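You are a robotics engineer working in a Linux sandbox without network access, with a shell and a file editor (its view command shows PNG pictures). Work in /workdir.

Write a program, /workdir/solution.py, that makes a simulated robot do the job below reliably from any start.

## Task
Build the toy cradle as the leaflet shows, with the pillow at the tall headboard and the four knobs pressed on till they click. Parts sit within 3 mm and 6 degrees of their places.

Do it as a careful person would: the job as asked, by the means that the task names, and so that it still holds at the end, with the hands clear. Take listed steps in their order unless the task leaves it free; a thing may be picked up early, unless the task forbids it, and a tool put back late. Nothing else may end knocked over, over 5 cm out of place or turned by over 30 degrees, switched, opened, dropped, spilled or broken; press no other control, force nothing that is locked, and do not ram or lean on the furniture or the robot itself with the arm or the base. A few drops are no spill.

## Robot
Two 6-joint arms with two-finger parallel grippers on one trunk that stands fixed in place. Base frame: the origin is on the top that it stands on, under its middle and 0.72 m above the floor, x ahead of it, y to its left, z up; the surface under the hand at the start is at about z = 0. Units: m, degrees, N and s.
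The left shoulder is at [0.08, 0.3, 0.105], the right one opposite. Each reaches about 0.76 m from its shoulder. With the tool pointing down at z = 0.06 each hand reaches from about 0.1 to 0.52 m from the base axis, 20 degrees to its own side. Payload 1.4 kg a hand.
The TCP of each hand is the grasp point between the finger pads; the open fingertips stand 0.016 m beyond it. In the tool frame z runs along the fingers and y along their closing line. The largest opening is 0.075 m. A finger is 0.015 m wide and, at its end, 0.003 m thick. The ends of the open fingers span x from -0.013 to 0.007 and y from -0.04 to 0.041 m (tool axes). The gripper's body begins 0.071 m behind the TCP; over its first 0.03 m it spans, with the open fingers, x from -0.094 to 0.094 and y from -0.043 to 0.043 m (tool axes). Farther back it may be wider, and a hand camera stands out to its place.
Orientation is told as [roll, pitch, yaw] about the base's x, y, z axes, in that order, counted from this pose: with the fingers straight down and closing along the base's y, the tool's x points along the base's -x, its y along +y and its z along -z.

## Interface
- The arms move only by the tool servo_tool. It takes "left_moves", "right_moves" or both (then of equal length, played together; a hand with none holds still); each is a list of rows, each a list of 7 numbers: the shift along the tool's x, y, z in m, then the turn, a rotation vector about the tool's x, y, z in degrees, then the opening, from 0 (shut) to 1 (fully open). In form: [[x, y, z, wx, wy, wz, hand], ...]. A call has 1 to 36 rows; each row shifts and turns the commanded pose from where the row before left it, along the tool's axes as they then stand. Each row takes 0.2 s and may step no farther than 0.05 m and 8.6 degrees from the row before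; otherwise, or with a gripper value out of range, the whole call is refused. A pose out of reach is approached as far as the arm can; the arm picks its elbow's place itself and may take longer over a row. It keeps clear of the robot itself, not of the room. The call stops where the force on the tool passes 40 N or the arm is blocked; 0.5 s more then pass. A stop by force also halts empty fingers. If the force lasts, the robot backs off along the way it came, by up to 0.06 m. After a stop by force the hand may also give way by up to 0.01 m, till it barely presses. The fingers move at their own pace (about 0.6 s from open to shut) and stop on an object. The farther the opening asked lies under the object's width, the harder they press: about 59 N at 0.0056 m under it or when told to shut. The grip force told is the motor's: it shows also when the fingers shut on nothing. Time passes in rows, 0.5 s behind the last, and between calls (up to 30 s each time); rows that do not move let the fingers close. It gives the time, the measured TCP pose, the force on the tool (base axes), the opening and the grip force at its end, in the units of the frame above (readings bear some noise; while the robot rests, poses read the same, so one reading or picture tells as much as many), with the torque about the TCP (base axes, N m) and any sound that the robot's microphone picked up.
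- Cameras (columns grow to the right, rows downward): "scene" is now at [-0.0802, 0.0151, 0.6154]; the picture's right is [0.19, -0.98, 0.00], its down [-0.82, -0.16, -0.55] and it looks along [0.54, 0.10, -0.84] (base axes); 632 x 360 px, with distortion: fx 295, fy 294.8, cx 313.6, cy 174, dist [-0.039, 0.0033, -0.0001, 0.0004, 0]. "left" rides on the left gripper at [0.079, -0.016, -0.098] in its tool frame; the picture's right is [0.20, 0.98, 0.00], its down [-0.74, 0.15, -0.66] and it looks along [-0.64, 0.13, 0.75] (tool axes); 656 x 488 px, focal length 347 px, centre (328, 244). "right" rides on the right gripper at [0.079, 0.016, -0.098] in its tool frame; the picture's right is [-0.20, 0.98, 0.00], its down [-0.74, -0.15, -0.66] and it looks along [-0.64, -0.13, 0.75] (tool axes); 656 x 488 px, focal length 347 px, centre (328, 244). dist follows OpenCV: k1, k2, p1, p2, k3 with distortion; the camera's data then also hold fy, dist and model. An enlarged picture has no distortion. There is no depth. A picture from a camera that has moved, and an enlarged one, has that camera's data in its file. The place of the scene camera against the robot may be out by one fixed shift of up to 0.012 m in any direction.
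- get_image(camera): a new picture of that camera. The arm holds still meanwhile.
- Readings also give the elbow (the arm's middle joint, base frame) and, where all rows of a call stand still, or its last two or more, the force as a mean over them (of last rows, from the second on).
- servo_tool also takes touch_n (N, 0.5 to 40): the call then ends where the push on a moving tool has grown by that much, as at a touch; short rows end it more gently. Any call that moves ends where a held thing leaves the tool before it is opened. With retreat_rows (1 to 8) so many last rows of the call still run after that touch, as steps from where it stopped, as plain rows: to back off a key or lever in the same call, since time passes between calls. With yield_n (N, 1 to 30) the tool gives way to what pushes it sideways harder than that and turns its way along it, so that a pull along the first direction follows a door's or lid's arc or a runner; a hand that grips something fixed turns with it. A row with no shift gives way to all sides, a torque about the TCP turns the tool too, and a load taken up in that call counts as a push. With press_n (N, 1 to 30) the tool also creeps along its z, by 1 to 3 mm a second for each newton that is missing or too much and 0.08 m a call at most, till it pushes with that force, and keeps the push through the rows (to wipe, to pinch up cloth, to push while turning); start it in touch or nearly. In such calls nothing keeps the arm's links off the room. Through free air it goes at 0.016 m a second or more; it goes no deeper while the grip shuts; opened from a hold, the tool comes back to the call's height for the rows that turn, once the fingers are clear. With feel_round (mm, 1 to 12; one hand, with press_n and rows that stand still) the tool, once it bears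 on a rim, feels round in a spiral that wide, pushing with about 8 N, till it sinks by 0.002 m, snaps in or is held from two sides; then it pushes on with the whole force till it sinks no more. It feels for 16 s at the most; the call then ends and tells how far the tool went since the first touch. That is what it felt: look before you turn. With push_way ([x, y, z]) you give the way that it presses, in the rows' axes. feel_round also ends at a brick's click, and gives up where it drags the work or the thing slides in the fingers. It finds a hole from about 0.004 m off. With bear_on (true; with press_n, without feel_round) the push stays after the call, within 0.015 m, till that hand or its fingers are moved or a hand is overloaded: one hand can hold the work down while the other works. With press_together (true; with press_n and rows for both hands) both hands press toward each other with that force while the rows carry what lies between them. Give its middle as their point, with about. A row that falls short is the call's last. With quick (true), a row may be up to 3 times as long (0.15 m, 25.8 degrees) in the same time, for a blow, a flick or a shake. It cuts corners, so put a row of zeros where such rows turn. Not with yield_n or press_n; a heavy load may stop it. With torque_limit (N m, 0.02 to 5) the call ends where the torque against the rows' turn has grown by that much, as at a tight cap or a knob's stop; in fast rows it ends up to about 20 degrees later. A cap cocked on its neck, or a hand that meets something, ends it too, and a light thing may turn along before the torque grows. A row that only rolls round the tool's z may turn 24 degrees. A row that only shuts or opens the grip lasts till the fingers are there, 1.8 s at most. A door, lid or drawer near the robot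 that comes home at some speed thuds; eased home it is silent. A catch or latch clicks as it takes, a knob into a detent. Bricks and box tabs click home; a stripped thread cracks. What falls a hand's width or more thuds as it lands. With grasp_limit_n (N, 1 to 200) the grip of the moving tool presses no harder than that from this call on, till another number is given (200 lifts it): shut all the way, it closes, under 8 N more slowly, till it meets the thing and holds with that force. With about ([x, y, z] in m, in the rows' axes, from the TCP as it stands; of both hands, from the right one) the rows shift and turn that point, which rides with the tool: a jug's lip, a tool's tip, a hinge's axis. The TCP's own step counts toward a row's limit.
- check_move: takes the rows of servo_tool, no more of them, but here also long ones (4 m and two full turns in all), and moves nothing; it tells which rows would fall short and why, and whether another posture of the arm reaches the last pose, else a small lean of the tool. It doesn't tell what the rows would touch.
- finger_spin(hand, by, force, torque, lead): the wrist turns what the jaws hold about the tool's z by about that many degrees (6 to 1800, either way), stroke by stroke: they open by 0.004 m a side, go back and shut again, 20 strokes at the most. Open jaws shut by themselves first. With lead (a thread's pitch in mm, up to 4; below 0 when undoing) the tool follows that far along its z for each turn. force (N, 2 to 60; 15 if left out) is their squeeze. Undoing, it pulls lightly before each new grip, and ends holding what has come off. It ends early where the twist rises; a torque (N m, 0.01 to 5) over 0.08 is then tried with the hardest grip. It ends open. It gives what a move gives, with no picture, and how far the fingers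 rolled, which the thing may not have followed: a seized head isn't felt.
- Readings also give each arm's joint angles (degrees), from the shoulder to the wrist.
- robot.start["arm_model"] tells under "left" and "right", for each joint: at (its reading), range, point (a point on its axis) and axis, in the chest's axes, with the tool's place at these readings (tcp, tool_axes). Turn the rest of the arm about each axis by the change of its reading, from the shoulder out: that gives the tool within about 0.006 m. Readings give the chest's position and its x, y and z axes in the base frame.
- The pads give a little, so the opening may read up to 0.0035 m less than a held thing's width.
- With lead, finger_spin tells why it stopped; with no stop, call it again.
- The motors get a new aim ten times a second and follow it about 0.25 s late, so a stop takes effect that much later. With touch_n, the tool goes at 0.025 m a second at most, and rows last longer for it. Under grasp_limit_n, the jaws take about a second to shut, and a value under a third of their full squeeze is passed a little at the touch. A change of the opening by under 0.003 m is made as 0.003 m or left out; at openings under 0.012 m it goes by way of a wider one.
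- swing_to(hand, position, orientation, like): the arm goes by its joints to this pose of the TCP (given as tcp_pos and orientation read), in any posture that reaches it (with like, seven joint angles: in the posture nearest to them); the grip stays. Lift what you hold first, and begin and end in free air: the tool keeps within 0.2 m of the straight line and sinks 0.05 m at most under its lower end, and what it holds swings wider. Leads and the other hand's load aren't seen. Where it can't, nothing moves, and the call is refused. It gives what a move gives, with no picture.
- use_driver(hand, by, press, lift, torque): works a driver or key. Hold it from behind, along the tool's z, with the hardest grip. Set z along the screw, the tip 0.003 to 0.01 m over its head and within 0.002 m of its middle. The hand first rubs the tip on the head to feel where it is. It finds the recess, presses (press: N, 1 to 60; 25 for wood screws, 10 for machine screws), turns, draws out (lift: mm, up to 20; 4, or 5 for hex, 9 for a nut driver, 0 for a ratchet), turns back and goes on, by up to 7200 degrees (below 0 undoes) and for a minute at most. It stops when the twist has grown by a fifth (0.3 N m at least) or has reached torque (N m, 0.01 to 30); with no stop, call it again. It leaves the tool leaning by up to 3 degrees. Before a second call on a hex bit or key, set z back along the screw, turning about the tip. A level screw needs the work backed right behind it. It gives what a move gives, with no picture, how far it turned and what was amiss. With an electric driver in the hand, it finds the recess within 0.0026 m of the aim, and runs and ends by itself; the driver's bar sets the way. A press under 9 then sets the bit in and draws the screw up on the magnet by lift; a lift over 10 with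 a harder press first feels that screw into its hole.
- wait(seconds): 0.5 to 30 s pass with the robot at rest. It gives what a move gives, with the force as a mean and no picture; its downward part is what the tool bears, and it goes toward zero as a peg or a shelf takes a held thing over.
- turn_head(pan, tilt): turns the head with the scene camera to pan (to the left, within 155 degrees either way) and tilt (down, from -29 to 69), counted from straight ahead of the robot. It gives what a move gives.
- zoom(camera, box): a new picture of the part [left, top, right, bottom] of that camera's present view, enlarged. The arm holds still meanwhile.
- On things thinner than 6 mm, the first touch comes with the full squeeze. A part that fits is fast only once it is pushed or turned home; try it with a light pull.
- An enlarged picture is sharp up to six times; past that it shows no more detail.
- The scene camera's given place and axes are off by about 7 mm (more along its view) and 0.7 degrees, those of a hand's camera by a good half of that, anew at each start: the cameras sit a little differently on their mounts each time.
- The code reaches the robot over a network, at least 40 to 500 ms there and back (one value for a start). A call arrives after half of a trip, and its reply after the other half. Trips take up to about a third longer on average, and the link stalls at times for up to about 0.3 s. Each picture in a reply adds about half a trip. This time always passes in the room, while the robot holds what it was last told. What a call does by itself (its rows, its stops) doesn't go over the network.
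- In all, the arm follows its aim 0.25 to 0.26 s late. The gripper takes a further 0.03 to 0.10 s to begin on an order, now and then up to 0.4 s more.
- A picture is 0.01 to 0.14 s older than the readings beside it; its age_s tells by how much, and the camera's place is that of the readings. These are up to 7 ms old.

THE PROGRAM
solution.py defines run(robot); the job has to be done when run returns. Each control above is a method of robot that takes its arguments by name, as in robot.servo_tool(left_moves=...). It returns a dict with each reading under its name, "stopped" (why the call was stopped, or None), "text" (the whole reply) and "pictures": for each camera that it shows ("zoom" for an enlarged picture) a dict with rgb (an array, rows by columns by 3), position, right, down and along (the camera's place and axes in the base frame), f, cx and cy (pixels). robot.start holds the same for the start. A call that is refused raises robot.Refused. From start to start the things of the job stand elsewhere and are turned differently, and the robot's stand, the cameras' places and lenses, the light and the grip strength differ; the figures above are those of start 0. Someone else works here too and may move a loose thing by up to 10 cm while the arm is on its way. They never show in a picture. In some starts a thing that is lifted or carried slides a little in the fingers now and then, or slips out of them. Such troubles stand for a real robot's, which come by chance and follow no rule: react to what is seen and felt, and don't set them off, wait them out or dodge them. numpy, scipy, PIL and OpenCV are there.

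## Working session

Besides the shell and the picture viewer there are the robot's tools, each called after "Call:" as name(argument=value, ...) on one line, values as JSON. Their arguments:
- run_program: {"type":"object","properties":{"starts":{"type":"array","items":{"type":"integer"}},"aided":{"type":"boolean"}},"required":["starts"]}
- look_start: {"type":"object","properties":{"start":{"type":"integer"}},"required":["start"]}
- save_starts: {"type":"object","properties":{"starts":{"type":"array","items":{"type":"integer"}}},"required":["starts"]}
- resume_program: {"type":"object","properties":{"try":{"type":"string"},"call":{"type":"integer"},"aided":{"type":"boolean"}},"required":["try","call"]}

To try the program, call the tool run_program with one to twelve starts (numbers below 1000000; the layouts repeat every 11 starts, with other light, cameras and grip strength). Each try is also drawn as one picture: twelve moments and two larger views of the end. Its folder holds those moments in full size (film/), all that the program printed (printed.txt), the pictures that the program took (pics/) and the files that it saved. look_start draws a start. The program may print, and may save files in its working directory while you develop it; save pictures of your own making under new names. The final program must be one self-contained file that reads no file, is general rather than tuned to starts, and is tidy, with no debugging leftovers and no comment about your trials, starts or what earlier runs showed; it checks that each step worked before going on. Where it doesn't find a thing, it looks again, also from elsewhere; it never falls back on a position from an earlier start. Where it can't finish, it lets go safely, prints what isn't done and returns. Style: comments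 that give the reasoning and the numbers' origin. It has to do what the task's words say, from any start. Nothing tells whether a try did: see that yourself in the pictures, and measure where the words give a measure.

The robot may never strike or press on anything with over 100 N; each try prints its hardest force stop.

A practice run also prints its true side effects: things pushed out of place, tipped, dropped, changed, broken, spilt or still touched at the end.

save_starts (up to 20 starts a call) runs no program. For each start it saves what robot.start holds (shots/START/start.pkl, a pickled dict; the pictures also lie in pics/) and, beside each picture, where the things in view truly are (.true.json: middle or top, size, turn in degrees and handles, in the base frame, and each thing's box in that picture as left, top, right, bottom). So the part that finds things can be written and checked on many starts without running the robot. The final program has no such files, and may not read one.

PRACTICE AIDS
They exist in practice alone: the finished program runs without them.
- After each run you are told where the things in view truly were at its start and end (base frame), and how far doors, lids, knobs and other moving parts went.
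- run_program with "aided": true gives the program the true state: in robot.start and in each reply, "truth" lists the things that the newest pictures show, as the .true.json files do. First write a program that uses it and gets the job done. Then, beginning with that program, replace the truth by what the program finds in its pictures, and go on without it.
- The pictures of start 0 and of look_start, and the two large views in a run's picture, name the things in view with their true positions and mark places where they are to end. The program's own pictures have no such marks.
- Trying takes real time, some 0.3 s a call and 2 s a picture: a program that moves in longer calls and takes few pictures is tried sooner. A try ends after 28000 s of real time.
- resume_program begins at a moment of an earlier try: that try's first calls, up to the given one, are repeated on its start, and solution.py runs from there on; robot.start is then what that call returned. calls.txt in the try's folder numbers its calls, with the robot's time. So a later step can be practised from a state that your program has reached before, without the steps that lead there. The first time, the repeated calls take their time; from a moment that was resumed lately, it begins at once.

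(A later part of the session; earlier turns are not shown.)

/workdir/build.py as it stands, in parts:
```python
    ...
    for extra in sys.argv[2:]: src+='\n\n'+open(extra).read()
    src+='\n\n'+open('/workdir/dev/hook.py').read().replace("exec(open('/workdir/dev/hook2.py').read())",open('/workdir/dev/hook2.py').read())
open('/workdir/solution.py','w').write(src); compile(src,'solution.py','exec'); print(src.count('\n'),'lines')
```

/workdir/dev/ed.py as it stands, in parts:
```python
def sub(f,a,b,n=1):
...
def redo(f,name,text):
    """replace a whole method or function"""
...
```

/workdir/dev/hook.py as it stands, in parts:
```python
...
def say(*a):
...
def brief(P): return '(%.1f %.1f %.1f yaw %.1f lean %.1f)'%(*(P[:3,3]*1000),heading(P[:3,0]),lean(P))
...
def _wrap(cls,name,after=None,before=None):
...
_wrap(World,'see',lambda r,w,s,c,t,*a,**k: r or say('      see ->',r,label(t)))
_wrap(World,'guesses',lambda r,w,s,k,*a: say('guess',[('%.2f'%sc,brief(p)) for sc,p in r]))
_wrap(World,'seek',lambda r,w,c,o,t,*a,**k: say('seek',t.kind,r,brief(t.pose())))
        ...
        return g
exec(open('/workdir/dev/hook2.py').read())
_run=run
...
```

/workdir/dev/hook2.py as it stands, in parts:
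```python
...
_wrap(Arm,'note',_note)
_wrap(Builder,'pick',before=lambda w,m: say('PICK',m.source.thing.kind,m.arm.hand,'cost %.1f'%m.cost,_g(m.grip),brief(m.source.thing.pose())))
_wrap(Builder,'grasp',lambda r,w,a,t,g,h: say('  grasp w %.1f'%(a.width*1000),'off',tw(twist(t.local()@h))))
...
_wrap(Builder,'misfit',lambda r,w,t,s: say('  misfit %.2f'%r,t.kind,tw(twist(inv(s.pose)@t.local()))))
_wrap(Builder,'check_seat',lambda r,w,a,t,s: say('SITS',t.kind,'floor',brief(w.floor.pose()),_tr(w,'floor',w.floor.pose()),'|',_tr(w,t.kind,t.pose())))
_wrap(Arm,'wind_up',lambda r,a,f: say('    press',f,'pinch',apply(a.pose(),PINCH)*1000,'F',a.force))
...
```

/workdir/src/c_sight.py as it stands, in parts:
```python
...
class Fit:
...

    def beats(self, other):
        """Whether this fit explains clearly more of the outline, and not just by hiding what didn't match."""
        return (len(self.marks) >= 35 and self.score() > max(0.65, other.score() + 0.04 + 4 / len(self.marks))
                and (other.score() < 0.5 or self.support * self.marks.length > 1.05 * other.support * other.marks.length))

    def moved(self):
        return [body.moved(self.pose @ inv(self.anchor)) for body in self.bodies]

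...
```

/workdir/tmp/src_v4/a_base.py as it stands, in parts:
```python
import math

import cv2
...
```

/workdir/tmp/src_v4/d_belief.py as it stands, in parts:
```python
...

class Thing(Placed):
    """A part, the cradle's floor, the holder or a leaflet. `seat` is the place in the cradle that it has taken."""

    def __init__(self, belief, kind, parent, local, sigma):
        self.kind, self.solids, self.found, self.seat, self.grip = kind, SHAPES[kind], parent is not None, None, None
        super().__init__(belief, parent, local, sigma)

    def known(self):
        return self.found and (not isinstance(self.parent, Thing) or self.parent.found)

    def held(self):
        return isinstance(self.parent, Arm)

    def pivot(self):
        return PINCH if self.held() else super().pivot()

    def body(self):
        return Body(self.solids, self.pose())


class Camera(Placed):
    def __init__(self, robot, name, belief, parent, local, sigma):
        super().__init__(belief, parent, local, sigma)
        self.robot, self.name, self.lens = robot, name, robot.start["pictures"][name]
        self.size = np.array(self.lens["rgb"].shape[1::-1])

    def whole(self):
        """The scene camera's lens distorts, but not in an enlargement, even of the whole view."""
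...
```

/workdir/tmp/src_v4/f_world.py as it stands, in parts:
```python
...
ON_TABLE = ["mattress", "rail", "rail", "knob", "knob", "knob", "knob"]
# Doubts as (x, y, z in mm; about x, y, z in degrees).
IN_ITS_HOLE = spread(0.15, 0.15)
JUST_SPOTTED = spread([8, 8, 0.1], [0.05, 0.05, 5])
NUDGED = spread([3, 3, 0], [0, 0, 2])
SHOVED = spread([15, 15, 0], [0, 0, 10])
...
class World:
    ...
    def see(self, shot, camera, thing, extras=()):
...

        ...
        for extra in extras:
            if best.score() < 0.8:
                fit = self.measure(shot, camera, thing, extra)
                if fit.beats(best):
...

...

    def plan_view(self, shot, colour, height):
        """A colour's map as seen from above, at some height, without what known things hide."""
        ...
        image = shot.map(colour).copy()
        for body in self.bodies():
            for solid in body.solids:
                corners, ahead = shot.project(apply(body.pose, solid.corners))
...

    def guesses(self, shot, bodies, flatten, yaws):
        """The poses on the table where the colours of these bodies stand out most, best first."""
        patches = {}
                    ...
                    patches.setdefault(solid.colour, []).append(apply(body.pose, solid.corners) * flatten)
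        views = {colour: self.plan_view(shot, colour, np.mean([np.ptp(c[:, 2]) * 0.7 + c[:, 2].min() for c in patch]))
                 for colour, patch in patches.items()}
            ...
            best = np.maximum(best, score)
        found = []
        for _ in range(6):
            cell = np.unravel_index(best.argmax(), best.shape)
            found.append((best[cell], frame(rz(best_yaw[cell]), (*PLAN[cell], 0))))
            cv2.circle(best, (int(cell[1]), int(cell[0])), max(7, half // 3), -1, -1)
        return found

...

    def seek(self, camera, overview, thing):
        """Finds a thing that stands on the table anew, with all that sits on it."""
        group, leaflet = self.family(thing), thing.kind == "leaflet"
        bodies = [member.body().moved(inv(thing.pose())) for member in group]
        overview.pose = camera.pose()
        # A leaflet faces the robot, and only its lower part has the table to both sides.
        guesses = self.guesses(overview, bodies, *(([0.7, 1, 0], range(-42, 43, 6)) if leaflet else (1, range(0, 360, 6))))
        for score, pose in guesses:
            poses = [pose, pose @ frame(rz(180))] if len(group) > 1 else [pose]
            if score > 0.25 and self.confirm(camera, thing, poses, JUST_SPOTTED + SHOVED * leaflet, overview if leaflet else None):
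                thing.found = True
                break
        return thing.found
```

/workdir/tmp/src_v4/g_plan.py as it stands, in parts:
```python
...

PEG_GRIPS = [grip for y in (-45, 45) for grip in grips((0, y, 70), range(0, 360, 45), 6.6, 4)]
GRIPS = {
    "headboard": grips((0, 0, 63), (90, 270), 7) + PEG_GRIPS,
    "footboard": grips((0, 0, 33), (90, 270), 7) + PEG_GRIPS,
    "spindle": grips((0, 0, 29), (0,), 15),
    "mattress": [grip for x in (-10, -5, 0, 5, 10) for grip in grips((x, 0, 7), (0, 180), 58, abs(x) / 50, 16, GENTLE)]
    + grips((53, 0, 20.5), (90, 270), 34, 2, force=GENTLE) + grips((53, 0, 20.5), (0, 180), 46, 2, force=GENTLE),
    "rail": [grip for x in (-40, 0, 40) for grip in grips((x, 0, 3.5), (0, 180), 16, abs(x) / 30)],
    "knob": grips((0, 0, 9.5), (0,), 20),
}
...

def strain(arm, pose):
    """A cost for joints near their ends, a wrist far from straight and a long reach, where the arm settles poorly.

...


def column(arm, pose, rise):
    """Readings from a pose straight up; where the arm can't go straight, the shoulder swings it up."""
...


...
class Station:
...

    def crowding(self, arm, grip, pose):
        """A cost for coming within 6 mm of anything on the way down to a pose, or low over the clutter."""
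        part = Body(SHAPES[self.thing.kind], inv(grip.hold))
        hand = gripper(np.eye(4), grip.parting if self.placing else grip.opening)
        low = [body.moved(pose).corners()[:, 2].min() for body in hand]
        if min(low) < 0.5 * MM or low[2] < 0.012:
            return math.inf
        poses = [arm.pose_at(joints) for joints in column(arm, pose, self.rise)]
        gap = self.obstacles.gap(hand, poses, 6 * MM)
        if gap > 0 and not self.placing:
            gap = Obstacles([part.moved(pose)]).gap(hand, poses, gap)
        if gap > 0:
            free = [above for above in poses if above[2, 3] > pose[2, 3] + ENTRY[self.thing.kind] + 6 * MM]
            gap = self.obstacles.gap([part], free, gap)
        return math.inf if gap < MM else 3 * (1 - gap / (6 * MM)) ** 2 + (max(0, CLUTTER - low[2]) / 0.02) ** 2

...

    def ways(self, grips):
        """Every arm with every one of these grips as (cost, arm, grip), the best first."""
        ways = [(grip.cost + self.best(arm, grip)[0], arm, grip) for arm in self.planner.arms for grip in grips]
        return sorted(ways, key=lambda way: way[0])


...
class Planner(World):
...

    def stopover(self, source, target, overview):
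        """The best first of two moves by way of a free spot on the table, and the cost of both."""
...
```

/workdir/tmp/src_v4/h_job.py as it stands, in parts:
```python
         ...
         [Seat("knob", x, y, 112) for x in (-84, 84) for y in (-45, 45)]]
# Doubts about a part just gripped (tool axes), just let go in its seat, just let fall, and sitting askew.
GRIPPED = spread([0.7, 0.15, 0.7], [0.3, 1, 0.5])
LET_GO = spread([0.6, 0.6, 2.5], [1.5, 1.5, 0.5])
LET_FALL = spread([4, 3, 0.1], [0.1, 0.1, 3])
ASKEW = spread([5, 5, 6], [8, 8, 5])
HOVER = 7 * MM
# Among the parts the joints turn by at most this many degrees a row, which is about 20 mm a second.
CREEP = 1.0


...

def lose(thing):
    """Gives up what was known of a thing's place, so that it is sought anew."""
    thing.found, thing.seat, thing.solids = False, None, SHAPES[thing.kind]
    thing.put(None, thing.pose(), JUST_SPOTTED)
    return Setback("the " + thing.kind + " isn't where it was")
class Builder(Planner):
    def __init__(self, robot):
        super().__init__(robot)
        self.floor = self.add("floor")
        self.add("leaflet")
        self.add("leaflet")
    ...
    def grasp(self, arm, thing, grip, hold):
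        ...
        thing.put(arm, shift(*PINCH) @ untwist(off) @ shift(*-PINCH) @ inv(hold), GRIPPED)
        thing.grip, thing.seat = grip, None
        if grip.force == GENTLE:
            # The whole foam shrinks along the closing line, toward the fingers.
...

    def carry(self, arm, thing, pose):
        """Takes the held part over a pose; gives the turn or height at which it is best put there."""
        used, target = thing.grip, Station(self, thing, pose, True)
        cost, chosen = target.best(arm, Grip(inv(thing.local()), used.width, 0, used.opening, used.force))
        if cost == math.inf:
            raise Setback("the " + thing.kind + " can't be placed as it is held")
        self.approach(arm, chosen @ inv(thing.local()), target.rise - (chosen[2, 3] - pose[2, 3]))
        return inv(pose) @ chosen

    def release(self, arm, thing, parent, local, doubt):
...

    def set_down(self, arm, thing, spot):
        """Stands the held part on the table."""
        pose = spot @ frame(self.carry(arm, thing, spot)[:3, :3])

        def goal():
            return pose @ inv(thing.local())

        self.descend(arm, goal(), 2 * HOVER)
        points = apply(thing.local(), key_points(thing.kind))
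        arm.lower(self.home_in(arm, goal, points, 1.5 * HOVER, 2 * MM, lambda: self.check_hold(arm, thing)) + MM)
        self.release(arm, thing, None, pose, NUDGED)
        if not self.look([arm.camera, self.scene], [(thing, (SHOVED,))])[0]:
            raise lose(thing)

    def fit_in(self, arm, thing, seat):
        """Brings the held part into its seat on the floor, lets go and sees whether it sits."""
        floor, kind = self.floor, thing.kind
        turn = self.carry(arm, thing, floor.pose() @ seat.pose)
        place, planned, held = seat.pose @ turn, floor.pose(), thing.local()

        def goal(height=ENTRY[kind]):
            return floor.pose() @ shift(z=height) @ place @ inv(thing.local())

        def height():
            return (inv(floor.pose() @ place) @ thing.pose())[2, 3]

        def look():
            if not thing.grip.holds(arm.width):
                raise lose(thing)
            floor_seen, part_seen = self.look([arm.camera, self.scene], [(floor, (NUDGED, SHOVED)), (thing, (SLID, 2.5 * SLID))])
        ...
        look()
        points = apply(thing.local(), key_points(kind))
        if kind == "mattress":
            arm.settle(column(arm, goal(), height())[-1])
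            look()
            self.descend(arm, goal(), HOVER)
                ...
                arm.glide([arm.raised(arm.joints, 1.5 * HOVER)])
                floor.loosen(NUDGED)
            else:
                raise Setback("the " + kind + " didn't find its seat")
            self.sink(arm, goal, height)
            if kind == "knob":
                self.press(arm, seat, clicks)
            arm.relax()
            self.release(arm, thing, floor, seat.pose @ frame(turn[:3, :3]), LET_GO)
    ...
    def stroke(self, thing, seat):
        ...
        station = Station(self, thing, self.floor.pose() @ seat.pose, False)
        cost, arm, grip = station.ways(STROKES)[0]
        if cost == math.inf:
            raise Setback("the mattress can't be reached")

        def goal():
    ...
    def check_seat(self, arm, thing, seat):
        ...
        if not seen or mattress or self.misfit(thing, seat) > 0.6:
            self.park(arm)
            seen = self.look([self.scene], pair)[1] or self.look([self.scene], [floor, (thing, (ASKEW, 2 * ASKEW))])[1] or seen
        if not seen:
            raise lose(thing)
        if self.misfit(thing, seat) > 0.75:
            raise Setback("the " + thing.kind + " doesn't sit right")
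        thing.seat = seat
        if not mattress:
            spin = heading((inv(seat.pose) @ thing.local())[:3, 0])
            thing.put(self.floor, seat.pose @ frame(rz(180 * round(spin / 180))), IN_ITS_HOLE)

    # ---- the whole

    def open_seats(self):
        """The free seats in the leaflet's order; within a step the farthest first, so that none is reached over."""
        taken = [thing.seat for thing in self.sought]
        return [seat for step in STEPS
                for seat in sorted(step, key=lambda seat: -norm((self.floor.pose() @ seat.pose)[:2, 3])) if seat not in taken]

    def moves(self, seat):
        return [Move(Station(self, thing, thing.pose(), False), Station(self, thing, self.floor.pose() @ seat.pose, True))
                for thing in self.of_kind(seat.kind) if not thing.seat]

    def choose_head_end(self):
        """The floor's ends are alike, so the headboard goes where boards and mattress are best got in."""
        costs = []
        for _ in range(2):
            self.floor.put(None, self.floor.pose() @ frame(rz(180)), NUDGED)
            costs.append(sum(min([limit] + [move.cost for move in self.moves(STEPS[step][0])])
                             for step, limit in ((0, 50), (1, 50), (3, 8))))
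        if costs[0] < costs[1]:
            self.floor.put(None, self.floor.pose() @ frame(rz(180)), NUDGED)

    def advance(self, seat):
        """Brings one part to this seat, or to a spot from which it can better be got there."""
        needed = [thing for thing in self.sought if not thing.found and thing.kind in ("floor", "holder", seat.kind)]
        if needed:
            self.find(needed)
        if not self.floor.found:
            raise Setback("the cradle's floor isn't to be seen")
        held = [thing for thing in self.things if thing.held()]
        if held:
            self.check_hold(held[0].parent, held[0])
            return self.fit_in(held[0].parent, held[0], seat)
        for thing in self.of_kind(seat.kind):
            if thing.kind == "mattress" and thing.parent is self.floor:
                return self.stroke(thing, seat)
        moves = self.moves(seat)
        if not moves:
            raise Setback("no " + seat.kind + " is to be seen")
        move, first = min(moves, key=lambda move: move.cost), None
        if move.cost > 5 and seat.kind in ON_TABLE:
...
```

```bash
cd /workdir; cat > tmp/e1.py <<'E'
exec(open('/workdir/dev/ed.py').read())
redo('c_sight.py','beats','''    def beats(self, other):
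        """Whether this fit needs a far less unlikely move, or explains more of the outline without hiding the rest."""
        if other.surprise > max(4, self.surprise + 1) and self.support > max(0.8, other.support - 0.03):
            return True
        return (len(self.marks) >= 35 and self.score() > max(0.65, other.score() + 0.04 + 4 / len(self.marks))
                and (other.score() < 0.5 or self.support * self.marks.length > 1.05 * other.support * other.marks.length))
''')
redo('d_belief.py','Thing','''class Thing(Placed):
    """A part, the cradle's floor, the holder or a leaflet.

    `seat` is the place in the cradle that it has taken. Once a part has been lost it counts as `strayed`,
    and `haunts` are the (parent, pose) pairs that it may have dropped back into.
    """

    def __init__(self, belief, kind, parent, local, sigma):
        self.kind, self.solids, self.found, self.seat, self.grip = kind, SHAPES[kind], parent is not None, None, None
        self.strayed, self.haunts = False, [(parent, local)] if parent else []
        super().__init__(belief, parent, local, sigma)

    def known(self):
        return self.found and (not isinstance(self.parent, Thing) or self.parent.found)

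    def held(self):
        return isinstance(self.parent, Arm)

    def lies(self):
        return lean(self.pose()) > 45

    def pivot(self):
        return PINCH if self.held() else super().pivot()

    def body(self):
        return Body(self.solids, self.pose())
''')
F='f_world.py'
sub(F,'''# Doubts as (x, y, z in mm; about x, y, z in degrees).
IN_ITS_HOLE = spread(0.15, 0.15)
JUST_SPOTTED = spread([8, 8, 0.1], [0.05, 0.05, 5])
''','''# How a part lies once it has fallen over, with its middle above the origin; the knob's head is its thicker end.
LYING = {kind: frame(ry(tilt), (-middle * MM, 0, height * MM)) for kind, tilt, middle, height in (
    ("headboard", 90, 40, 7), ("footboard", 90, 32, 7), ("spindle", 90, 33, 7.55), ("knob", 83.4, 12, 8.4))}
# Doubts as (x, y, z in mm; about x, y, z in degrees).
IN_ITS_HOLE = spread(0.15, 0.15)
LET_GO = spread([0.6, 0.6, 2.5], [1.5, 1.5, 0.5])
ASKEW = spread([5, 5, 6], [8, 8, 5])
JUST_SPOTTED = spread([8, 8, 0.1], [0.05, 0.05, 5])
TUMBLED = spread([8, 8, 0.1], [0.05, 0.05, 15])
''')
sub(F,'            if best.score() < 0.8:\n','            if best.score() < 0.8 or best.surprise > 4:\n')
sub(F,'def plan_view(self, shot, colour, height):','def plan_view(self, shot, colour, height, but=()):')
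sub(F,'        for body in self.bodies():\n','        for body in self.bodies(but):\n')
sub(F,'''    def guesses(self, shot, bodies, flatten, yaws):
        """The poses on the table where the colours of these bodies stand out most, best first."""''',
'''    def guesses(self, shot, bodies, tops=(), flatten=1, yaws=range(0, 360, 6)):
        """The level moves that take these bodies to where their colours stand out most, by their scores."""''')
sub(F,'c[:, 2].min() for c in patch]))','c[:, 2].min() for c in patch]), tops)')
redo(F,'confirm','''    def confirm(self, camera, thing, parent, poses, doubts, shot=None):
        """Tries a thing at some guessed poses near each other, in one enlarged picture; later doubts must do better."""
        trials = []
        for (rank, doubt), pose in itertools.product(enumerate(doubts), poses):
            thing.put(parent, pose, doubt)
            shot = shot or self.close_up(camera, thing)
            fit = self.measure(shot, camera, thing)
            trials.append((min(fit.support, fit.fill()) * (len(fit.marks) >= 20) - 0.08 * rank, fit, pose, doubt))
        score, fit, pose, doubt = max(trials, key=lambda trial: trial[0])
        # It can't lie within a known thing, nor be a known one of its kind seen again.
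        thing.found = score >= PROOF.get(thing.kind, 0.65) and not any(
            clearance(skin(fit.moved()), [other.body()], 0) < (-3 if other.kind == thing.kind else -8) * MM
            for other in self.things if other is not parent)
        thing.put(parent if thing.found else None, pose, doubt)
        if thing.found:
            self.accept(fit, camera, thing)
        return thing.found
''')
redo(F,'seek','''    def seek(self, camera, overview, thing):
        """Finds a thing that stands on the table anew, with all that sits on it."""
        overview.pose = camera.pose()
        if thing.strayed:
            return self.seek_stray(camera, overview, thing)
        bodies = [member.body().moved(inv(thing.pose())) for member in self.family(thing)]
        if thing.kind == "leaflet":
            # A leaflet faces the robot, and only its lower part has the table to both sides.
            return any(self.confirm(camera, thing, None, [pose], [JUST_SPOTTED + SHOVED], overview)
                       for pose in self.guesses(overview, bodies, (), [0.7, 1, 0], range(-42, 43, 6)).values())
        # From afar the two ends of a thing look much alike.
        turns = (0, 180) if len(bodies) > 1 or thing.kind == "mattress" else (0,)
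        return any(self.confirm(camera, thing, None, [pose @ frame(rz(turn)) for turn in turns], [JUST_SPOTTED])
                   for pose in self.guesses(overview, bodies).values())

    def seek_stray(self, camera, overview, thing):
        """A lost part may be back where it was, or lie upright or on its side on the table or on a flat thing."""
        if any(self.confirm(camera, thing, parent, [local], [LET_GO, ASKEW])
               for parent, local in thing.haunts if parent is None or parent.found):
            return True
        rests = ([LYING[thing.kind]] if thing.kind in LYING else []) + ([np.eye(4)] if thing.kind in ON_TABLE else [])
        tops, guesses = [top for top in self.things if top.kind in ("holder", "floor", "mattress")], {}
        for top in [None] + tops:
            lift = shift(z=apply(top.pose(), top.solids[0].corners)[:, 2].max() if top else 0)
            for score, pose in self.guesses(overview, [Body(thing.solids, lift @ rests[0])], tops if top else ()).items():
                # Only on the table does the blue around a part add to its score.
                if not top or top.solids[0].gap((inv(top.pose()) @ pose @ lift)[None, :3, 3]) < 5 * MM:
                    guesses[score + 0.3 * bool(top)] = pose @ lift
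        turns = [frame(rz(turn)) for turn in range(0, 360, 45 if thing.kind == "knob" else 180)]
        return any(self.confirm(camera, thing, None, [guesses[score] @ turn @ rest for rest in rests for turn in turns],
                                [TUMBLED, TUMBLED + ASKEW]) for score in sorted(guesses)[:-7:-1])
''')
sub(F,'''        found = []
        for _ in range(6):
            cell = np.unravel_index(best.argmax(), best.shape)
            found.append((best[cell], frame(rz(best_yaw[cell]), (*PLAN[cell], 0))))
''','''        found = {}
        while len(found) < 6 and best.max() > 0.25:
            cell = np.unravel_index(best.argmax(), best.shape)
            found[best[cell]] = frame(rz(best_yaw[cell]), (*PLAN[cell], 0))
''')
sub('a_base.py','import math\n','import contextlib\nimport itertools\nimport math\n')
G='g_plan.py'
sub(G,'''PEG_GRIPS = [grip for y in (-45, 45) for grip in grips((0, y, 70), range(0, 360, 45), 6.6, 4)]
''','''def steep_grips(point, yaws, width, room=18):
    """Grips for a part on its side, 3 mm past its axis.

    The hand clears the table at tilts from -35 to 40 degrees, so those near 55 and -50 here can also stand it up.
    """
    return [Grip(tool(np.array(point) * MM, yaw, tilt) @ shift(z=3 * MM - FINGERTIP), width * MM, 5, (width + room) * MM, FIRM)
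            for yaw in yaws for tilt in (-80, -70, -60, -50, 55, 60, 70, 90, 110)]


PEG_GRIPS = [grip for y in (-45, 45) for grip in grips((0, y, 70), range(0, 360, 45), 6.6, 4)
             + steep_grips((0, y, 76), (0, 180), 6.6, 10)]
''')
sub(G,'''    "spindle": grips((0, 0, 29), (0,), 15),
    "mattress": [grip for x in (-10, -5, 0, 5, 10) for grip in grips((x, 0, 7), (0, 180), 58, abs(x) / 50, 16, GENTLE)]
''','''    "spindle": grips((0, 0, 29), (0,), 15) + steep_grips((0, 0, 36), (0,), 15),
    # With the pillow far from the hand's camera, it is hard to see where the mattress ends.
    "mattress": [grip for x in (-10, -5, 0, 5, 10) for yaw, cost in ((0, 1.2), (180, 0))
                 for grip in grips((x, 0, 7), (yaw,), 58, cost + abs(x) / 50, 16, GENTLE)]
''')
sub(G,'"knob": grips((0, 0, 9.5), (0,), 20),','"knob": grips((0, 0, 9.5), (0,), 20) + steep_grips((0, 0, 15), (0,), 20),')
sub(G,'''def column(arm, pose, rise):''','''def stooping(pose, opening):
    """A cost for a hand whose body comes low over the clutter; infinite if it meets the table."""
    low = [body.corners()[:, 2].min() for body in gripper(pose, opening)]
    return math.inf if min(low) < 0.5 * MM or low[2] < 0.012 else (max(0, CLUTTER - low[2]) / 0.02) ** 2


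def column(arm, pose, rise):''')
redo(G,'crowding','''    def crowding(self, arm, grip, pose):
        """A cost for stooping, and for coming within 6 mm of anything on the way down to a pose."""
        part, opening = Body(SHAPES[self.thing.kind], inv(grip.hold)), grip.parting if self.placing else grip.opening
        hand, cost = gripper(np.eye(4), opening), stooping(pose, opening)
        if cost == math.inf:
            return cost
        poses = [arm.pose_at(joints) for joints in column(arm, pose, self.rise)]
        gap = self.obstacles.gap(hand, poses, 6 * MM)
        if gap > 0 and not self.placing:
            gap = Obstacles([part.moved(pose)]).gap(hand, poses, gap)
        if gap > 0:
            free = [above for above in poses if above[2, 3] > pose[2, 3] + ENTRY[self.thing.kind] + 6 * MM]
            gap = self.obstacles.gap([part], free, gap)
        return math.inf if gap < MM else cost + 3 * (1 - gap / (6 * MM)) ** 2
''')
redo(G,'ways','''    def ways(self, grips):
        """Every arm with every one of these grips that can be used here, as (cost, arm, grip), the best first."""
        return ranked((grip.cost + self.best(arm, grip)[0], arm, grip) for arm in self.planner.arms for grip in grips)
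''')
sub(G,'def strain(arm, pose):','''def ranked(options):
    """Those of some (cost, ...) options that are possible, the cheapest first."""
    return sorted((option for option in options if option[0] < math.inf), key=lambda option: option[0])


def strain(arm, pose):''')
redo(G,'stopover','''    def free_spots(self, kind, rest, overview):
        """The level moves that leave a part at rest with 12 mm of bare table around it."""
        overview.pose = self.scene.pose()
        blue = (self.plan_view(overview, TABLE, 0) > 0.3).astype(np.uint8)
        room = cv2.distanceTransform(cv2.morphologyEx(blue, cv2.MORPH_CLOSE, np.ones((3, 3))), cv2.DIST_L2, 3) * PLAN_CELL
        outline = skin([Body(SHAPES[kind], rest)])[::5]
        for (x, y), yaw in itertools.product(PLAN[45:190:7, 90:410:7].reshape(-1, 2), range(0, 360, 30)):
            spot = frame(rz(yaw), (x, y, 0))
            cells = ((apply(spot, outline)[:, :2] - PLAN[0, 0]) / PLAN_CELL).astype(int)
            if room[cells[:, 0], cells[:, 1]].min() > 0.012:
                yield spot

    def stopover(self, thing, ways, targets, overview):
        """The best (cost, arm, grip, pose) for putting a part on the table in one of these ways.

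        If there are targets, the cost of taking it on to one of them counts too.
        """
        kind, spots = thing.kind, []
        legs = [ways] + ([ranked(way for target in targets for way in target.ways(GRIPS[kind]))] if targets else [])
        # A board or spindle may stand on its pegs, but will easily topple.
        upright = (0, np.eye(4)) if kind in ON_TABLE else (12, shift(z=ENTRY[kind]))
        for risk, rest in [upright] + ([(0, LYING[kind])] if kind in LYING else []):
            turns = [rest @ frame(rz(spin)) for spin in (0, 180) if spin in SPINS[kind]]
            holds = [ranked((cost + stooping(turn @ grip.hold, grip.opening), arm, turn @ grip.hold)
                            for cost, arm, grip in leg for turn in turns)[:10] for leg in legs]
            spots += [(risk + sum(min(cost + strain(arm, spot @ hold) for cost, arm, hold in leg) for leg in holds), risk, spot @ rest)
                      for spot in (self.free_spots(kind, rest, overview) if all(holds) else [])]
        best = (math.inf, None, None, None)
        for bound, risk, pose in ranked(spots)[:60:3]:
            if bound < best[0] - 0.5:
                landing, leaving = Station(self, thing, pose, True), Station(self, thing, pose, False)
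                more = risk + min((Move(leaving, target).cost for target in targets), default=0)
                for cost, arm, grip in ways:
                    if more + cost + landing.bound(arm, grip) < best[0]:
                        best = min(best, (more + cost + landing.best(arm, grip)[0], arm, grip, pose), key=lambda way: way[0])
        return best
''')
E
python3 tmp/e1.py && cat > tmp/e2.py <<'E'
exec(open('/workdir/dev/ed.py').read())
H='h_job.py'
sub(H,'''# Doubts about a part just gripped (tool axes), just let go in its seat, just let fall, and sitting askew.
''','''# Doubts about a part just gripped (tool axes), and about one just let fall.
''')
sub(H,'LET_GO = spread([0.6, 0.6, 2.5], [1.5, 1.5, 0.5])\n','')
sub(H,'ASKEW = spread([5, 5, 6], [8, 8, 5])\n','')
sub(H,'''    thing.found, thing.seat, thing.solids = False, None, SHAPES[thing.kind]
''','''    thing.found, thing.strayed, thing.seat, thing.solids = False, thing.kind in GRIPS, None, SHAPES[thing.kind]
''')
sub(H,'''        self.floor = self.add("floor")
''','''        # Counts for the seat at hand: setbacks with the present grip, tries that missed the seat, strokes on the mattress.
        self.fumbles = self.misses = self.strokes = 0
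        self.floor = self.add("floor")
''')
redo(H,'pick','''    def pick(self, source, arm, grip):
        thing = source.thing
        planned, base = thing.pose(), thing.parent or thing
        hold = inv(planned) @ source.best(arm, grip)[1] @ grip.hold
        doubts = (NUDGED, SHOVED, ASKEW) if base.strayed else (NUDGED, SHOVED)

        def goal():
            return thing.pose() @ hold

        def look(needed=True):
            seen = self.look([arm.camera], [(base, doubts)])[0]
            if needed and not seen:
                raise lose(base)
            if differs(thing, planned, thing.pose(), 12, 8):
                raise Setback("the " + thing.kind + " has moved")
            return seen

        tips = np.array([[0, side * grip.opening / 4, FINGERTIP] for side in (-1, 1)])
        clear = thing.body().corners()[:, 2].max() + 8 * MM - apply(goal(), tips)[:, 2].min()
        # Should this go wrong, another way gets its turn.
        self.tried.append((arm, grip))
        arm.opening = grip.opening
        self.approach(arm, planned @ hold, source.rise)
        # The hand's camera alone couldn't tell a part that someone has moved from an error of the arm.
        self.look([self.scene], [(base, (NUDGED, SHOVED))])
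        # From high up, a part may lie at the picture's edge.
        if not look(needed=False):
            self.descend(arm, goal(), (source.rise + clear) / 2)
            look()
        self.descend(arm, goal(), clear)
        arm.settle(arm.joints)
        look()
        self.descend(arm, goal(), HOVER)
        arm.lower(self.home_in(arm, goal, tips, HOVER, 0.9 * MM, look))
        base.loosen(NUDGED * (base is not thing))
        self.grasp(arm, thing, grip, hold)
        self.ascend(arm)
        self.check_hold(arm, thing)
''')
sub(H,'        thing.grip, thing.seat = grip, None\n','        thing.grip, self.fumbles, self.strokes = grip, 0, 0\n')
redo(H,'carry','''    def carry(self, arm, thing, pose):
        """Takes the held part over a pose; gives the turn or height at which it is best put there."""
        target = Station(self, thing, pose, True)
        cost, chosen = target.best(arm, as_held(thing))
        if cost == math.inf:
            raise Setback("the " + thing.kind + " can't be placed as it is held")
        self.approach(arm, chosen @ inv(thing.local()), target.rise - (chosen[2, 3] - pose[2, 3]))
        return inv(pose) @ chosen
''')
sub(H,'def lose(thing):','''def as_held(thing):
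    return Grip(inv(thing.local()), thing.grip.width, 0, thing.grip.opening, thing.grip.force)


def lose(thing):''')
redo(H,'set_down','''    def set_down(self, arm, thing, spot):
        """Puts the held part on the table."""
        pose = spot @ frame(self.carry(arm, thing, spot)[:3, :3])

        def goal():
            return pose @ inv(thing.local())

        def look():
            self.look([arm.camera], [(thing, (SLID, 2.5 * SLID))])

        look()
        self.descend(arm, goal(), 2 * HOVER)
        points = apply(thing.local(), key_points(thing.kind))
        arm.lower(self.home_in(arm, goal, points, 1.5 * HOVER, 2 * MM, look) + MM)
        thing.haunts.append((None, pose))
        self.release(arm, thing, None, pose, NUDGED)
        if not self.look([arm.camera, self.scene], [(thing, (SHOVED,))])[0]:
            raise lose(thing)

    def put_aside(self, thing, targets=()):
        """Frees the hand of a part, if possible where it can be taken on to one of the targets."""
        self.park(*self.arms)
        ways, overview = [(0, thing.parent, as_held(thing))], self.scene.whole()
        spot = self.stopover(thing, ways, targets, overview)[3]
        spot = self.stopover(thing, ways, (), overview)[3] if spot is None else spot
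        if spot is None:
            raise Setback("the " + thing.kind + " can't be put down")
        self.set_down(thing.parent, thing, spot)
''')
sub(H,'''            return floor.pose() @ shift(z=height) @ place @ inv(thing.local())
''','''            # After a miss, the aim moves out along a spiral that covers 2 mm around in ten tries.
            aside = rz(137.5 * self.misses) @ [0.7 * MM * math.sqrt(self.misses % 10), 0, 0]
            return floor.pose() @ shift(*aside[:2], height) @ place @ inv(thing.local())
''')
sub(H,'''        look()
        points = apply(thing.local(), key_points(kind))
''','''        look()
        points = apply(thing.local(), key_points(kind))
        thing.haunts = [haunt for haunt in thing.haunts if haunt[0] is not floor] + [(floor, seat.pose)]
''')
sub(H,'''                floor.loosen(NUDGED)
            else:''','''                floor.loosen(NUDGED)
                thing.loosen(2 * GRIPPED)
                self.misses += 1
            else:''')
sub(H,'''        floor.loosen(NUDGED)
        self.check_seat(arm, thing, seat)
''','''        floor.loosen(NUDGED)
        # A knob's click tells more than a picture would.
        if kind == "knob":
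            self.take(thing, seat)
        else:
            self.check_seat(arm, thing, seat)
''')
sub(H,'''        cost, arm, grip = station.ways(STROKES)[0]
        if cost == math.inf:
            raise Setback("the mattress can't be reached")
''','''        ways = station.ways(STROKES)
        self.strokes += 1
        if not ways:
            raise Setback("the mattress can't be reached")
        _, arm, grip = ways[0]
''')
sub(H,'''            self.park(arm)
            seen = self.look([self.scene], pair)''','''            self.park(arm)
            thing.loosen(LET_FALL * mattress)
            seen = self.look([self.scene], pair)''')
sub(H,'''        if self.misfit(thing, seat) > 0.75:
            raise Setback("the " + thing.kind + " doesn't sit right")
        thing.seat = seat
        if not mattress:
''','''        if self.misfit(thing, seat) > SITS:
            raise Setback("the " + thing.kind + " doesn't sit right")
        self.take(thing, seat)

    def take(self, thing, seat):
        """Counts a part as built in. Pegs hold it more exactly than any picture tells."""
        thing.seat = seat
        if thing.kind != "mattress":
''')
sub(H,'HOVER = 7 * MM\n','HOVER = 7 * MM\n# A part sits when it is within this share of what the task allows; the rest is for the error of looking.\nSITS = 0.75\n')
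s=open('/workdir/src/h_job.py').read()
s=s[:s.index('    # ---- the whole')]+'''    # ---- the whole

    def open_seats(self, step):
        """A step's free seats, the farthest first, so that none is reached over."""
        taken = [thing.seat for thing in self.sought]
        return sorted((seat for seat in step if seat not in taken), key=lambda seat: -norm((self.floor.pose() @ seat.pose)[:2, 3]))

    def targets(self, thing, seats):
        return [Station(self, thing, self.floor.pose() @ seat.pose, True) for seat in seats]

    def moves(self, things, seats):
        return [Move(Station(self, thing, thing.pose(), False), target) for thing in things for target in self.targets(thing, seats)]

    def choose_head_end(self):
        """The floor's ends are alike, so the headboard goes where boards and mattress are best got in."""
        costs = []
        for _ in range(2):
            self.floor.put(None, self.floor.pose() @ frame(rz(180)), NUDGED)
            costs.append(sum(min([limit] + [move.cost for move in self.moves(self.of_kind(STEPS[step][0].kind), STEPS[step])])
                             for step, limit in ((0, 50), (1, 50), (3, 8))))
        if costs[0] < costs[1]:
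            self.floor.put(None, self.floor.pose() @ frame(rz(180)), NUDGED)

    def deliver(self, thing, seats):
        """Fits a held part into the first seat that it can reach as it is held; failing that, it needs a new grip."""
        arm, grip, targets = thing.parent, as_held(thing), self.targets(thing, seats)
        seat = next((seat for seat, target in zip(seats, targets) if target.best(arm, grip)[0] < math.inf), None)
        self.fumbles += 1
        if seat and self.fumbles < 6:
            self.fit_in(arm, thing, seat)
        else:
            self.put_aside(thing, targets)

    def fetch(self, things, seats):
        """Picks up the one of these parts that is easiest to bring, if need be to put it down for another grip."""
        moves = self.moves(things, seats)
        move = min(moves, key=lambda move: move.cost)
        source = move.source
        if move.cost > (20 if source.thing.parent else 5):
            self.park(*self.arms)
            targets = [other.target for other in moves if other.source.thing is source.thing]
            cost, arm, grip, spot = self.stopover(source.thing, source.ways(GRIPS[source.thing.kind]), targets, self.scene.whole())
            if cost + 2 < move.cost:
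                self.pick(source, arm, grip)
                self.set_down(arm, source.thing, spot)
                return True
        if move.cost < math.inf:
            self.pick(source, move.arm, move.grip)
            self.deliver(source.thing, [seats[moves.index(move) % len(seats)]])
        return move.cost < math.inf

    def advance(self, step):
        """Does the next thing toward filling a seat of this step."""
        kind = step[0].kind
        needed = [thing for thing in self.sought if not thing.found and thing.kind in ("floor", kind, "holder" * (kind not in ON_TABLE))]
        if needed:
            self.find(needed)
        if not self.floor.found:
            raise Setback("the cradle's floor isn't to be seen")
        seats, spare = self.open_seats(step), [thing for thing in self.of_kind(kind) if not thing.seat]
        for thing in spare:
            if thing.held():
                with contextlib.suppress(Setback):
                    self.check_hold(thing.parent, thing)
                return self.deliver(thing, seats) if thing.held() else None
            if thing.parent is self.floor:
                seat = min(seats, key=lambda seat: self.misfit(thing, seat))
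                if kind != "knob" and self.misfit(thing, seat) <= (SITS if self.strokes < 4 else 1.2):
                    return self.take(thing, seat)
                if kind == "mattress" and self.misfit(thing, seat) < 4 and self.strokes < 4:
                    return self.stroke(thing, seat)
        # A part on its side needs the most room, so it goes first, to whichever seat suits it.
        lying, standing = [thing for thing in spare if thing.lies()], [thing for thing in spare if not thing.lies()]
        if not any(things and places and self.fetch(things, places)
                   for things, places in ((lying, seats), (standing, seats[:1]), (standing, seats[1:]))):
            raise Setback("there is no way to bring the " + kind if spare else "no " + kind + " is to be seen")

    def back_off(self):
        """After a setback: lifts the hands clear, and notes what they no longer hold."""
        for arm in self.arms:
            arm.relax()
            thing = self.in_hand(arm)
            if thing and not thing.grip.holds(arm.width):
                lose(thing)
            self.ascend(arm)

    def persist(self, task, done, tries):
        """Repeats a task till something is done; gives the last trouble if it never is."""
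        trouble = "it took too many tries"
        for _ in range(tries):
            try:
                task()
                if done():
                    return None
            except (Setback, self.robot.Refused) as setback:
                trouble = str(setback)
                with contextlib.suppress(Setback, self.robot.Refused):
                    self.back_off()
        return trouble

    def assemble(self):
        """Fills the seats in the leaflet's order; gives the trouble that stopped it, if any."""
        for step in STEPS:
            while self.open_seats(step):
                count, self.tried, self.misses, self.strokes = len(self.open_seats(step)), [], 0, 0
                trouble = self.persist(lambda: self.advance(step), lambda: len(self.open_seats(step)) < count, 14)
                if trouble:
                    return trouble
        return None

    def withdraw(self):
        for thing in self.things:
            if thing.held():
                self.put_aside(thing)
        self.park(*self.arms)

    def audit(self):
        """A last look at the cradle, with the arms away; names the parts that are missing or out of place."""
        faults = [seat.kind + " not fitted" for step in STEPS for seat in self.open_seats(step)]
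        built = [thing for thing in self.things if thing.seat]
        if built:
            shot = self.close_up(self.scene, self.floor)
            self.see(shot, self.scene, self.floor, (NUDGED, SHOVED))
            for thing in built:
                thing.loosen(LET_GO)
                if self.see(shot, self.scene, thing) == 0 or self.misfit(thing, thing.seat) > 1:
                    faults.append(thing.kind + " seems out of place")
        return faults

    def finish(self, trouble=None):
        trouble = trouble or self.assemble()
        self.persist(self.withdraw, lambda: True, 4)
        faults = self.audit()
        print("Not done: " + ", ".join(faults) + ("; " + trouble if trouble else "") if faults else "The cradle is built.")

    def build(self):
        trouble = self.persist(self.survey, lambda: self.floor.found, 3)
        if not trouble:
            self.choose_head_end()
        self.finish(trouble and "the cradle's floor wasn't found")


def run(robot):
    Builder(robot).build()
'''
open('/workdir/src/h_job.py','w').write(s)
sub('dev/hook.py',"for sc,p in r]))","for sc,p in r.items()]))")
sub('dev/hook2.py',"""lambda w,m: say('PICK',m.source.thing.kind,m.arm.hand,'cost %.1f'%m.cost,_g(m.grip),brief(m.source.thing.pose())))""","""lambda w,s,a,g: say('PICK',s.thing.kind,a.hand,'cost %.1f'%(g.cost+s.best(a,g)[0]),_g(g),brief(s.thing.pose())))""")
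sub('dev/hook2.py',"""_wrap(Builder,'check_seat',lambda r,w,a,t,s: say('SITS'""","""_wrap(Builder,'check_seat')\n_wrap(Builder,'fetch')\n_wrap(Builder,'put_aside')\n_wrap(Builder,'audit',lambda r,w: say('NOTE audit',r) if r else 0,lambda w: say('AUDIT'))\n_wrap(Builder,'take',lambda r,w,t,s: say('SITS'""")
E
python3 tmp/e2.py; python3 build.py dev && python3 -c "import ast;ast.parse(open('solution.py').read())"; cat dev/t_seek.py; ls runs/028_start18/pics | head -12; ls runs/028_start18/state | head -30
```

```text
2046 lines
exec(open('/workdir/dev/off.py').read())
_g=World.guesses
def gg(w,*a):
    G[:]=_g(w,*a); return G
G=[]; World.guesses=gg
for k in range(11):
    w,o=world(k); T=truth(k); w.close_up=lambda *a:o; line=[]; L=[]
    for kind in ['floor','leaflet','leaflet','holder','mattress','rail']:
        t=w.add(kind)
        if kind=='holder':
            for n,x,y in IN_HOLDER: w.add(n,t,shift(x*MM,y*MM,0.016),IN_ITS_HOLE)
        r=w.seek(w.scene,o,t)
        tr=[p for n,p in T if n==kind]
        if kind=='leaflet': line.append(str(r)); continue
        q=min(tr,key=lambda q:norm(G[0][1][:2,3]-q[:2,3]))
        line.append('%s %.2f %.2f d%.0f a%.0f %s e%.0f'%(kind[0],G[0][0],G[1][0],1000*norm(G[0][1][:2,3]-q[:2,3]),heading((inv(q)@G[0][1])[:3,0]),r,1000*norm(t.pose()[:2,3]-q[:2,3])))
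    print(k,' | '.join(line))
000_left.json
000_left.png
000_right.json
000_right.png
000_scene.json
000_scene.png
002_scene.json
002_scene.png
003_left.json
003_left.png
005_right.json
005_right.png
1033.pkl
1138.pkl
118.pkl
159.pkl
205.pkl
247.pkl
292.pkl
358.pkl
403.pkl
508.pkl
613.pkl
718.pkl
823.pkl
928.pkl
```

```bash
cd /workdir; python3 - <<'E'
exec(open('/workdir/dev/ed.py').read())
sub('h_job.py','''("floor", kind, "holder" * (kind not in ON_TABLE))''','''("floor", "holder", kind)''')
sub('dev/t_seek.py',"G[:]=_g(w,*a); return G","r=_g(w,*a); G[:]=list(r.items())+[(0,np.eye(4))]; return r")
E
python3 dev/t_seek.py | cut -c1-200
cat > tmp/t18.py <<'E'
exec(open('/workdir/dev/off.py').read())
fs=sorted(glob.glob('runs/028_start18/pics/*_zoom.png'))
p=loadpic(fs[0][:-4]); w,_=world(7); w.belief.value[w.scene]=campose(p); o=Shot(p,campose(p))
# the nearest real close-up of the mattress
def cu(*a):
    best=None
    for f in fs[:40]:
        q=loadpic(f[:-4]); s=Shot(q,campose(q)); u=s.project(np.array([[.495,-.482,.01]]))[0][0]
        if q['f']>600 and (best is None or norm(u-s.size/2)<best[0]): best=(norm(u-s.size/2),s)
    return best[1]
w.close_up=cu
t=w.add('mattress'); 
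_m=World.measure
def m(w,*a):
    f=_m(w,*a); print('  sup %.2f fill %.2f'%(f.support,f.fill()),brief(f.pose)); return f
World.measure=m
print(w.seek(w.scene,o,t),brief(t.pose()),[brief(p) for n,p in truth(7) if n=='mattress'])
E
python3 tmp/t18.py
```

```text
0 f 0.79 0.67 d13 a1 True e10 | True | True | h 0.78 0.51 d10 a1 True e8 | m 0.87 0.70 d13 a-1 True e12 | r 1.16 1.16 d10 a2 True e10
1 f 0.91 0.63 d4 a0 True e4 | True | True | h 0.84 0.53 d6 a2 True e6 | m 0.87 0.69 d14 a1 True e13 | r 1.08 0.91 d11 a-1 True e9
2 f 0.94 0.65 d4 a0 True e4 | True | True | h 0.68 0.50 d6 a3 True e8 | m 0.79 0.58 d13 a-1 True e11 | r 1.08 1.05 d6 a180 True e7
3 f 0.87 0.63 d20 a-177 True e18 | True | True | h 0.72 0.49 d22 a3 True e19 | m 0.96 0.68 d24 a3 True e21 | r 1.13 1.07 d20 a-180 True e20
4 f 0.84 0.65 d9 a0 True e8 | True | True | h 0.73 0.50 d6 a3 True e5 | m 1.00 0.72 d7 a-0 True e8 | r 1.14 1.10 d8 a-179 True e8
5 f 0.84 0.62 d11 a0 True e8 | True | True | h 0.82 0.50 d14 a-0 True e14 | m 0.79 0.66 d16 a-3 True e16 | r 1.16 1.08 d14 a0 True e14
6 f 0.81 0.60 d9 a180 True e10 | True | True | h 0.72 0.52 d8 a-2 True e9 | m 0.92 0.69 d15 a2 True e14 | r 1.14 1.05 d11 a179 True e10
7 f 0.92 0.64 d4 a1 True e4 | True | True | h 0.85 0.50 d3 a3 True e3 | m 0.82 0.66 d5 a4 True e4 | r 1.05 0.99 d3 a179 True e2
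8 f 0.86 0.61 d11 a-2 True e11 | True | True | h 0.73 0.45 d18 a2 True e17 | m 0.95 0.69 d16 a2 False e33 | r 1.13 0.97 d12 a2 True e11
9 f 0.91 0.64 d8 a3 True e6 | True | True | h 0.75 0.50 d10 a2 True e12 | m 0.90 0.66 d10 a2 True e8 | r 1.15 1.03 d9 a0 True e10
10 f 0.93 0.65 d5 a176 True e6 | True | True | h 0.73 0.52 d7 a-4 True e5 | m 0.97 0.72 d11 a-4 True e10 | r 1.17 1.14 d7 a178 True e6
  sup 0.16 fill 0.93 (514 -479 -19 y-172)
  sup 0.09 fill 0.93 (551 -442 -18 y6)
  sup 0.10 fill 0.98 (468 -459 7 y1)
  sup 0.05 fill 1.00 (475 -457 -25 y-173)
  sup 0.00 fill 0.00 (211 -270 0 y-30)
  sup 0.00 fill 0.00 (211 -270 0 y150)
  sup 0.14 fill 0.92 (439 -431 11 y-82)
  sup 0.06 fill 0.99 (416 -434 -25 y118)
  sup 0.13 fill 0.71 (582 -485 -2 y-179)
  sup 0.27 fill 0.97 (571 -443 -23 y-23)
  sup 0.14 fill 0.94 (504 -514 19 y92)
  sup 0.22 fill 0.89 (521 -519 12 y-83)
False (469 -525 0 y-90) ['(495 -482 0 y8)']
```

```bash
cd /workdir; grep -n "mattress\|guess" runs/028_start18/log.txt | head -12 | cut -c1-220; python3 - <<'E'
exec(open('/workdir/dev/off.py').read()); exec(open('/workdir/dev/st.py').read())
import re
L=open('runs/028_start18/log.txt').read().split('\n'); ns=[int(re.search(r'#(\d+)',l)[1]) for l in L if 'sees mattress' in l]
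d=load(None,'/workdir/runs/028_start18/fits/%03d.pkl'%ns[0]); m=d['middle']+.5
s=Shot(dict(rgb=picture('028_start18',d['crc']),f=d['f'],cx=m[0],cy=m[1]),d['pose']); ims=[]
for t in(0,180):
    A=d['anchor']@frame(rz(t)); f=Fit(s,[Body(SHAPES['mattress'],A)],d['others'],A,d['prior']); print(t,f.support,f.fill(),brief(f.pose)); ims.append(draw(f))
mp=[cv2.cvtColor((s.map(c)*255).astype(np.uint8),cv2.COLOR_GRAY2BGR) for c in(FOAM,CREAM)]
cv2.imwrite('tmp/m.png',np.vstack([np.hstack(ims),np.hstack(mp)])); print(s.top)
u=s.project(np.array([[.495,-.482,.016],[.44,-.49,.026]]))[0].astype(int); print([s.shades[y-3:y+3,x-3:x+3].mean((0,1)) for x,y in u])
E
```

```text
3:   9 guess [('0.73', '(307.0 -141.0 0.0 yaw 138.0 lean 0.0)'), ('0.55', '(271.0 -114.0 0.0 yaw 42.0 lean 0.0)'), ('0.51', '(340.0 -168.0 0.0 yaw 138.0 lean 0.0)'), ('0.47', '(304.0 -87.0 0.0 yaw 42.0 lean 0.0)'), ('0.4
6:  10 guess [('0.38', '(466.0 -198.0 0.0 yaw 0.0 lean 0.0)'), ('0.35', '(466.0 -111.0 0.0 yaw 0.0 lean 0.0)'), ('0.33', '(469.0 -6.0 0.0 yaw 0.0 lean 0.0)'), ('0.31', '(466.0 -327.0 0.0 yaw 0.0 lean 0.0)'), ('0.31', '(5
9:  10 guess [('0.31', '(544.0 663.0 0.0 yaw 0.0 lean 0.0)'), ('0.29', '(532.0 504.0 0.0 yaw 6.0 lean 0.0)'), ('0.29', '(223.0 -339.0 0.0 yaw 36.0 lean 0.0)'), ('0.27', '(169.0 -273.0 0.0 yaw 42.0 lean 0.0)'), ('0.27', '
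12:  10 guess [('0.67', '(274.0 111.0 0.0 yaw 96.0 lean 0.0)'), ('0.40', '(220.0 108.0 0.0 yaw 90.0 lean 0.0)'), ('0.40', '(286.0 6.0 0.0 yaw -84.0 lean 0.0)'), ('0.39', '(331.0 120.0 0.0 yaw 102.0 lean 0.0)'), ('0.39', 
16:  11 guess [('0.53', '(505.0 -468.0 0.0 yaw -174.0 lean 0.0)'), ('0.52', '(454.0 -477.0 0.0 yaw 12.0 lean 0.0)'), ('0.48', '(442.0 -426.0 0.0 yaw -66.0 lean 0.0)'), ('0.48', '(538.0 -468.0 0.0 yaw 180.0 lean 0.0)'), (
17:  12       #8 scene sees mattress n=257 sup 0.11 fill 0.91 sur 1.2 [ 8.38  4.94 -0.03  0.   -0.01 -4.27]
18:  13       #9 scene sees mattress n=234 sup 0.39 fill 1.00 sur 2.6 [18.06 -4.47 -0.95  0.12 -0.   -3.99]
19:  14       #10 scene sees mattress n=250 sup 0.06 fill 0.93 sur 2.3 [-18.13   7.    -0.03   0.     0.    -5.43]
20:  15       #11 scene sees mattress n=246 sup 0.08 fill 0.82 sur 0.5 [ 4.36  2.32 -0.08 -0.01 -0.    0.73]
21:  16       #12 scene sees mattress n=229 sup 0.05 fill 0.97 sur 1.8 [10.2  -2.94 -0.01  0.   -0.    7.07]
22:  17       #13 scene sees mattress n=266 sup 0.23 fill 0.98 sur 2.1 [ -7.24 -10.79   0.04   0.01   0.     8.03]
23:  17 seek mattress False (463.0 -516.0 0.0 yaw 90.0 lean 0.0)
0 0.11673151750972763 0.9095182138660399 (497 -474 -0 y-178)
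180 0.3601694915254237 0.9986449864498645 (491 -474 -1 y8)
[-0.15  0.09  4.61]
[array([-0.01, -0.06,  4.94], dtype=float32), array([-0.01, -0.06,  4.9 ], dtype=float32)]
```

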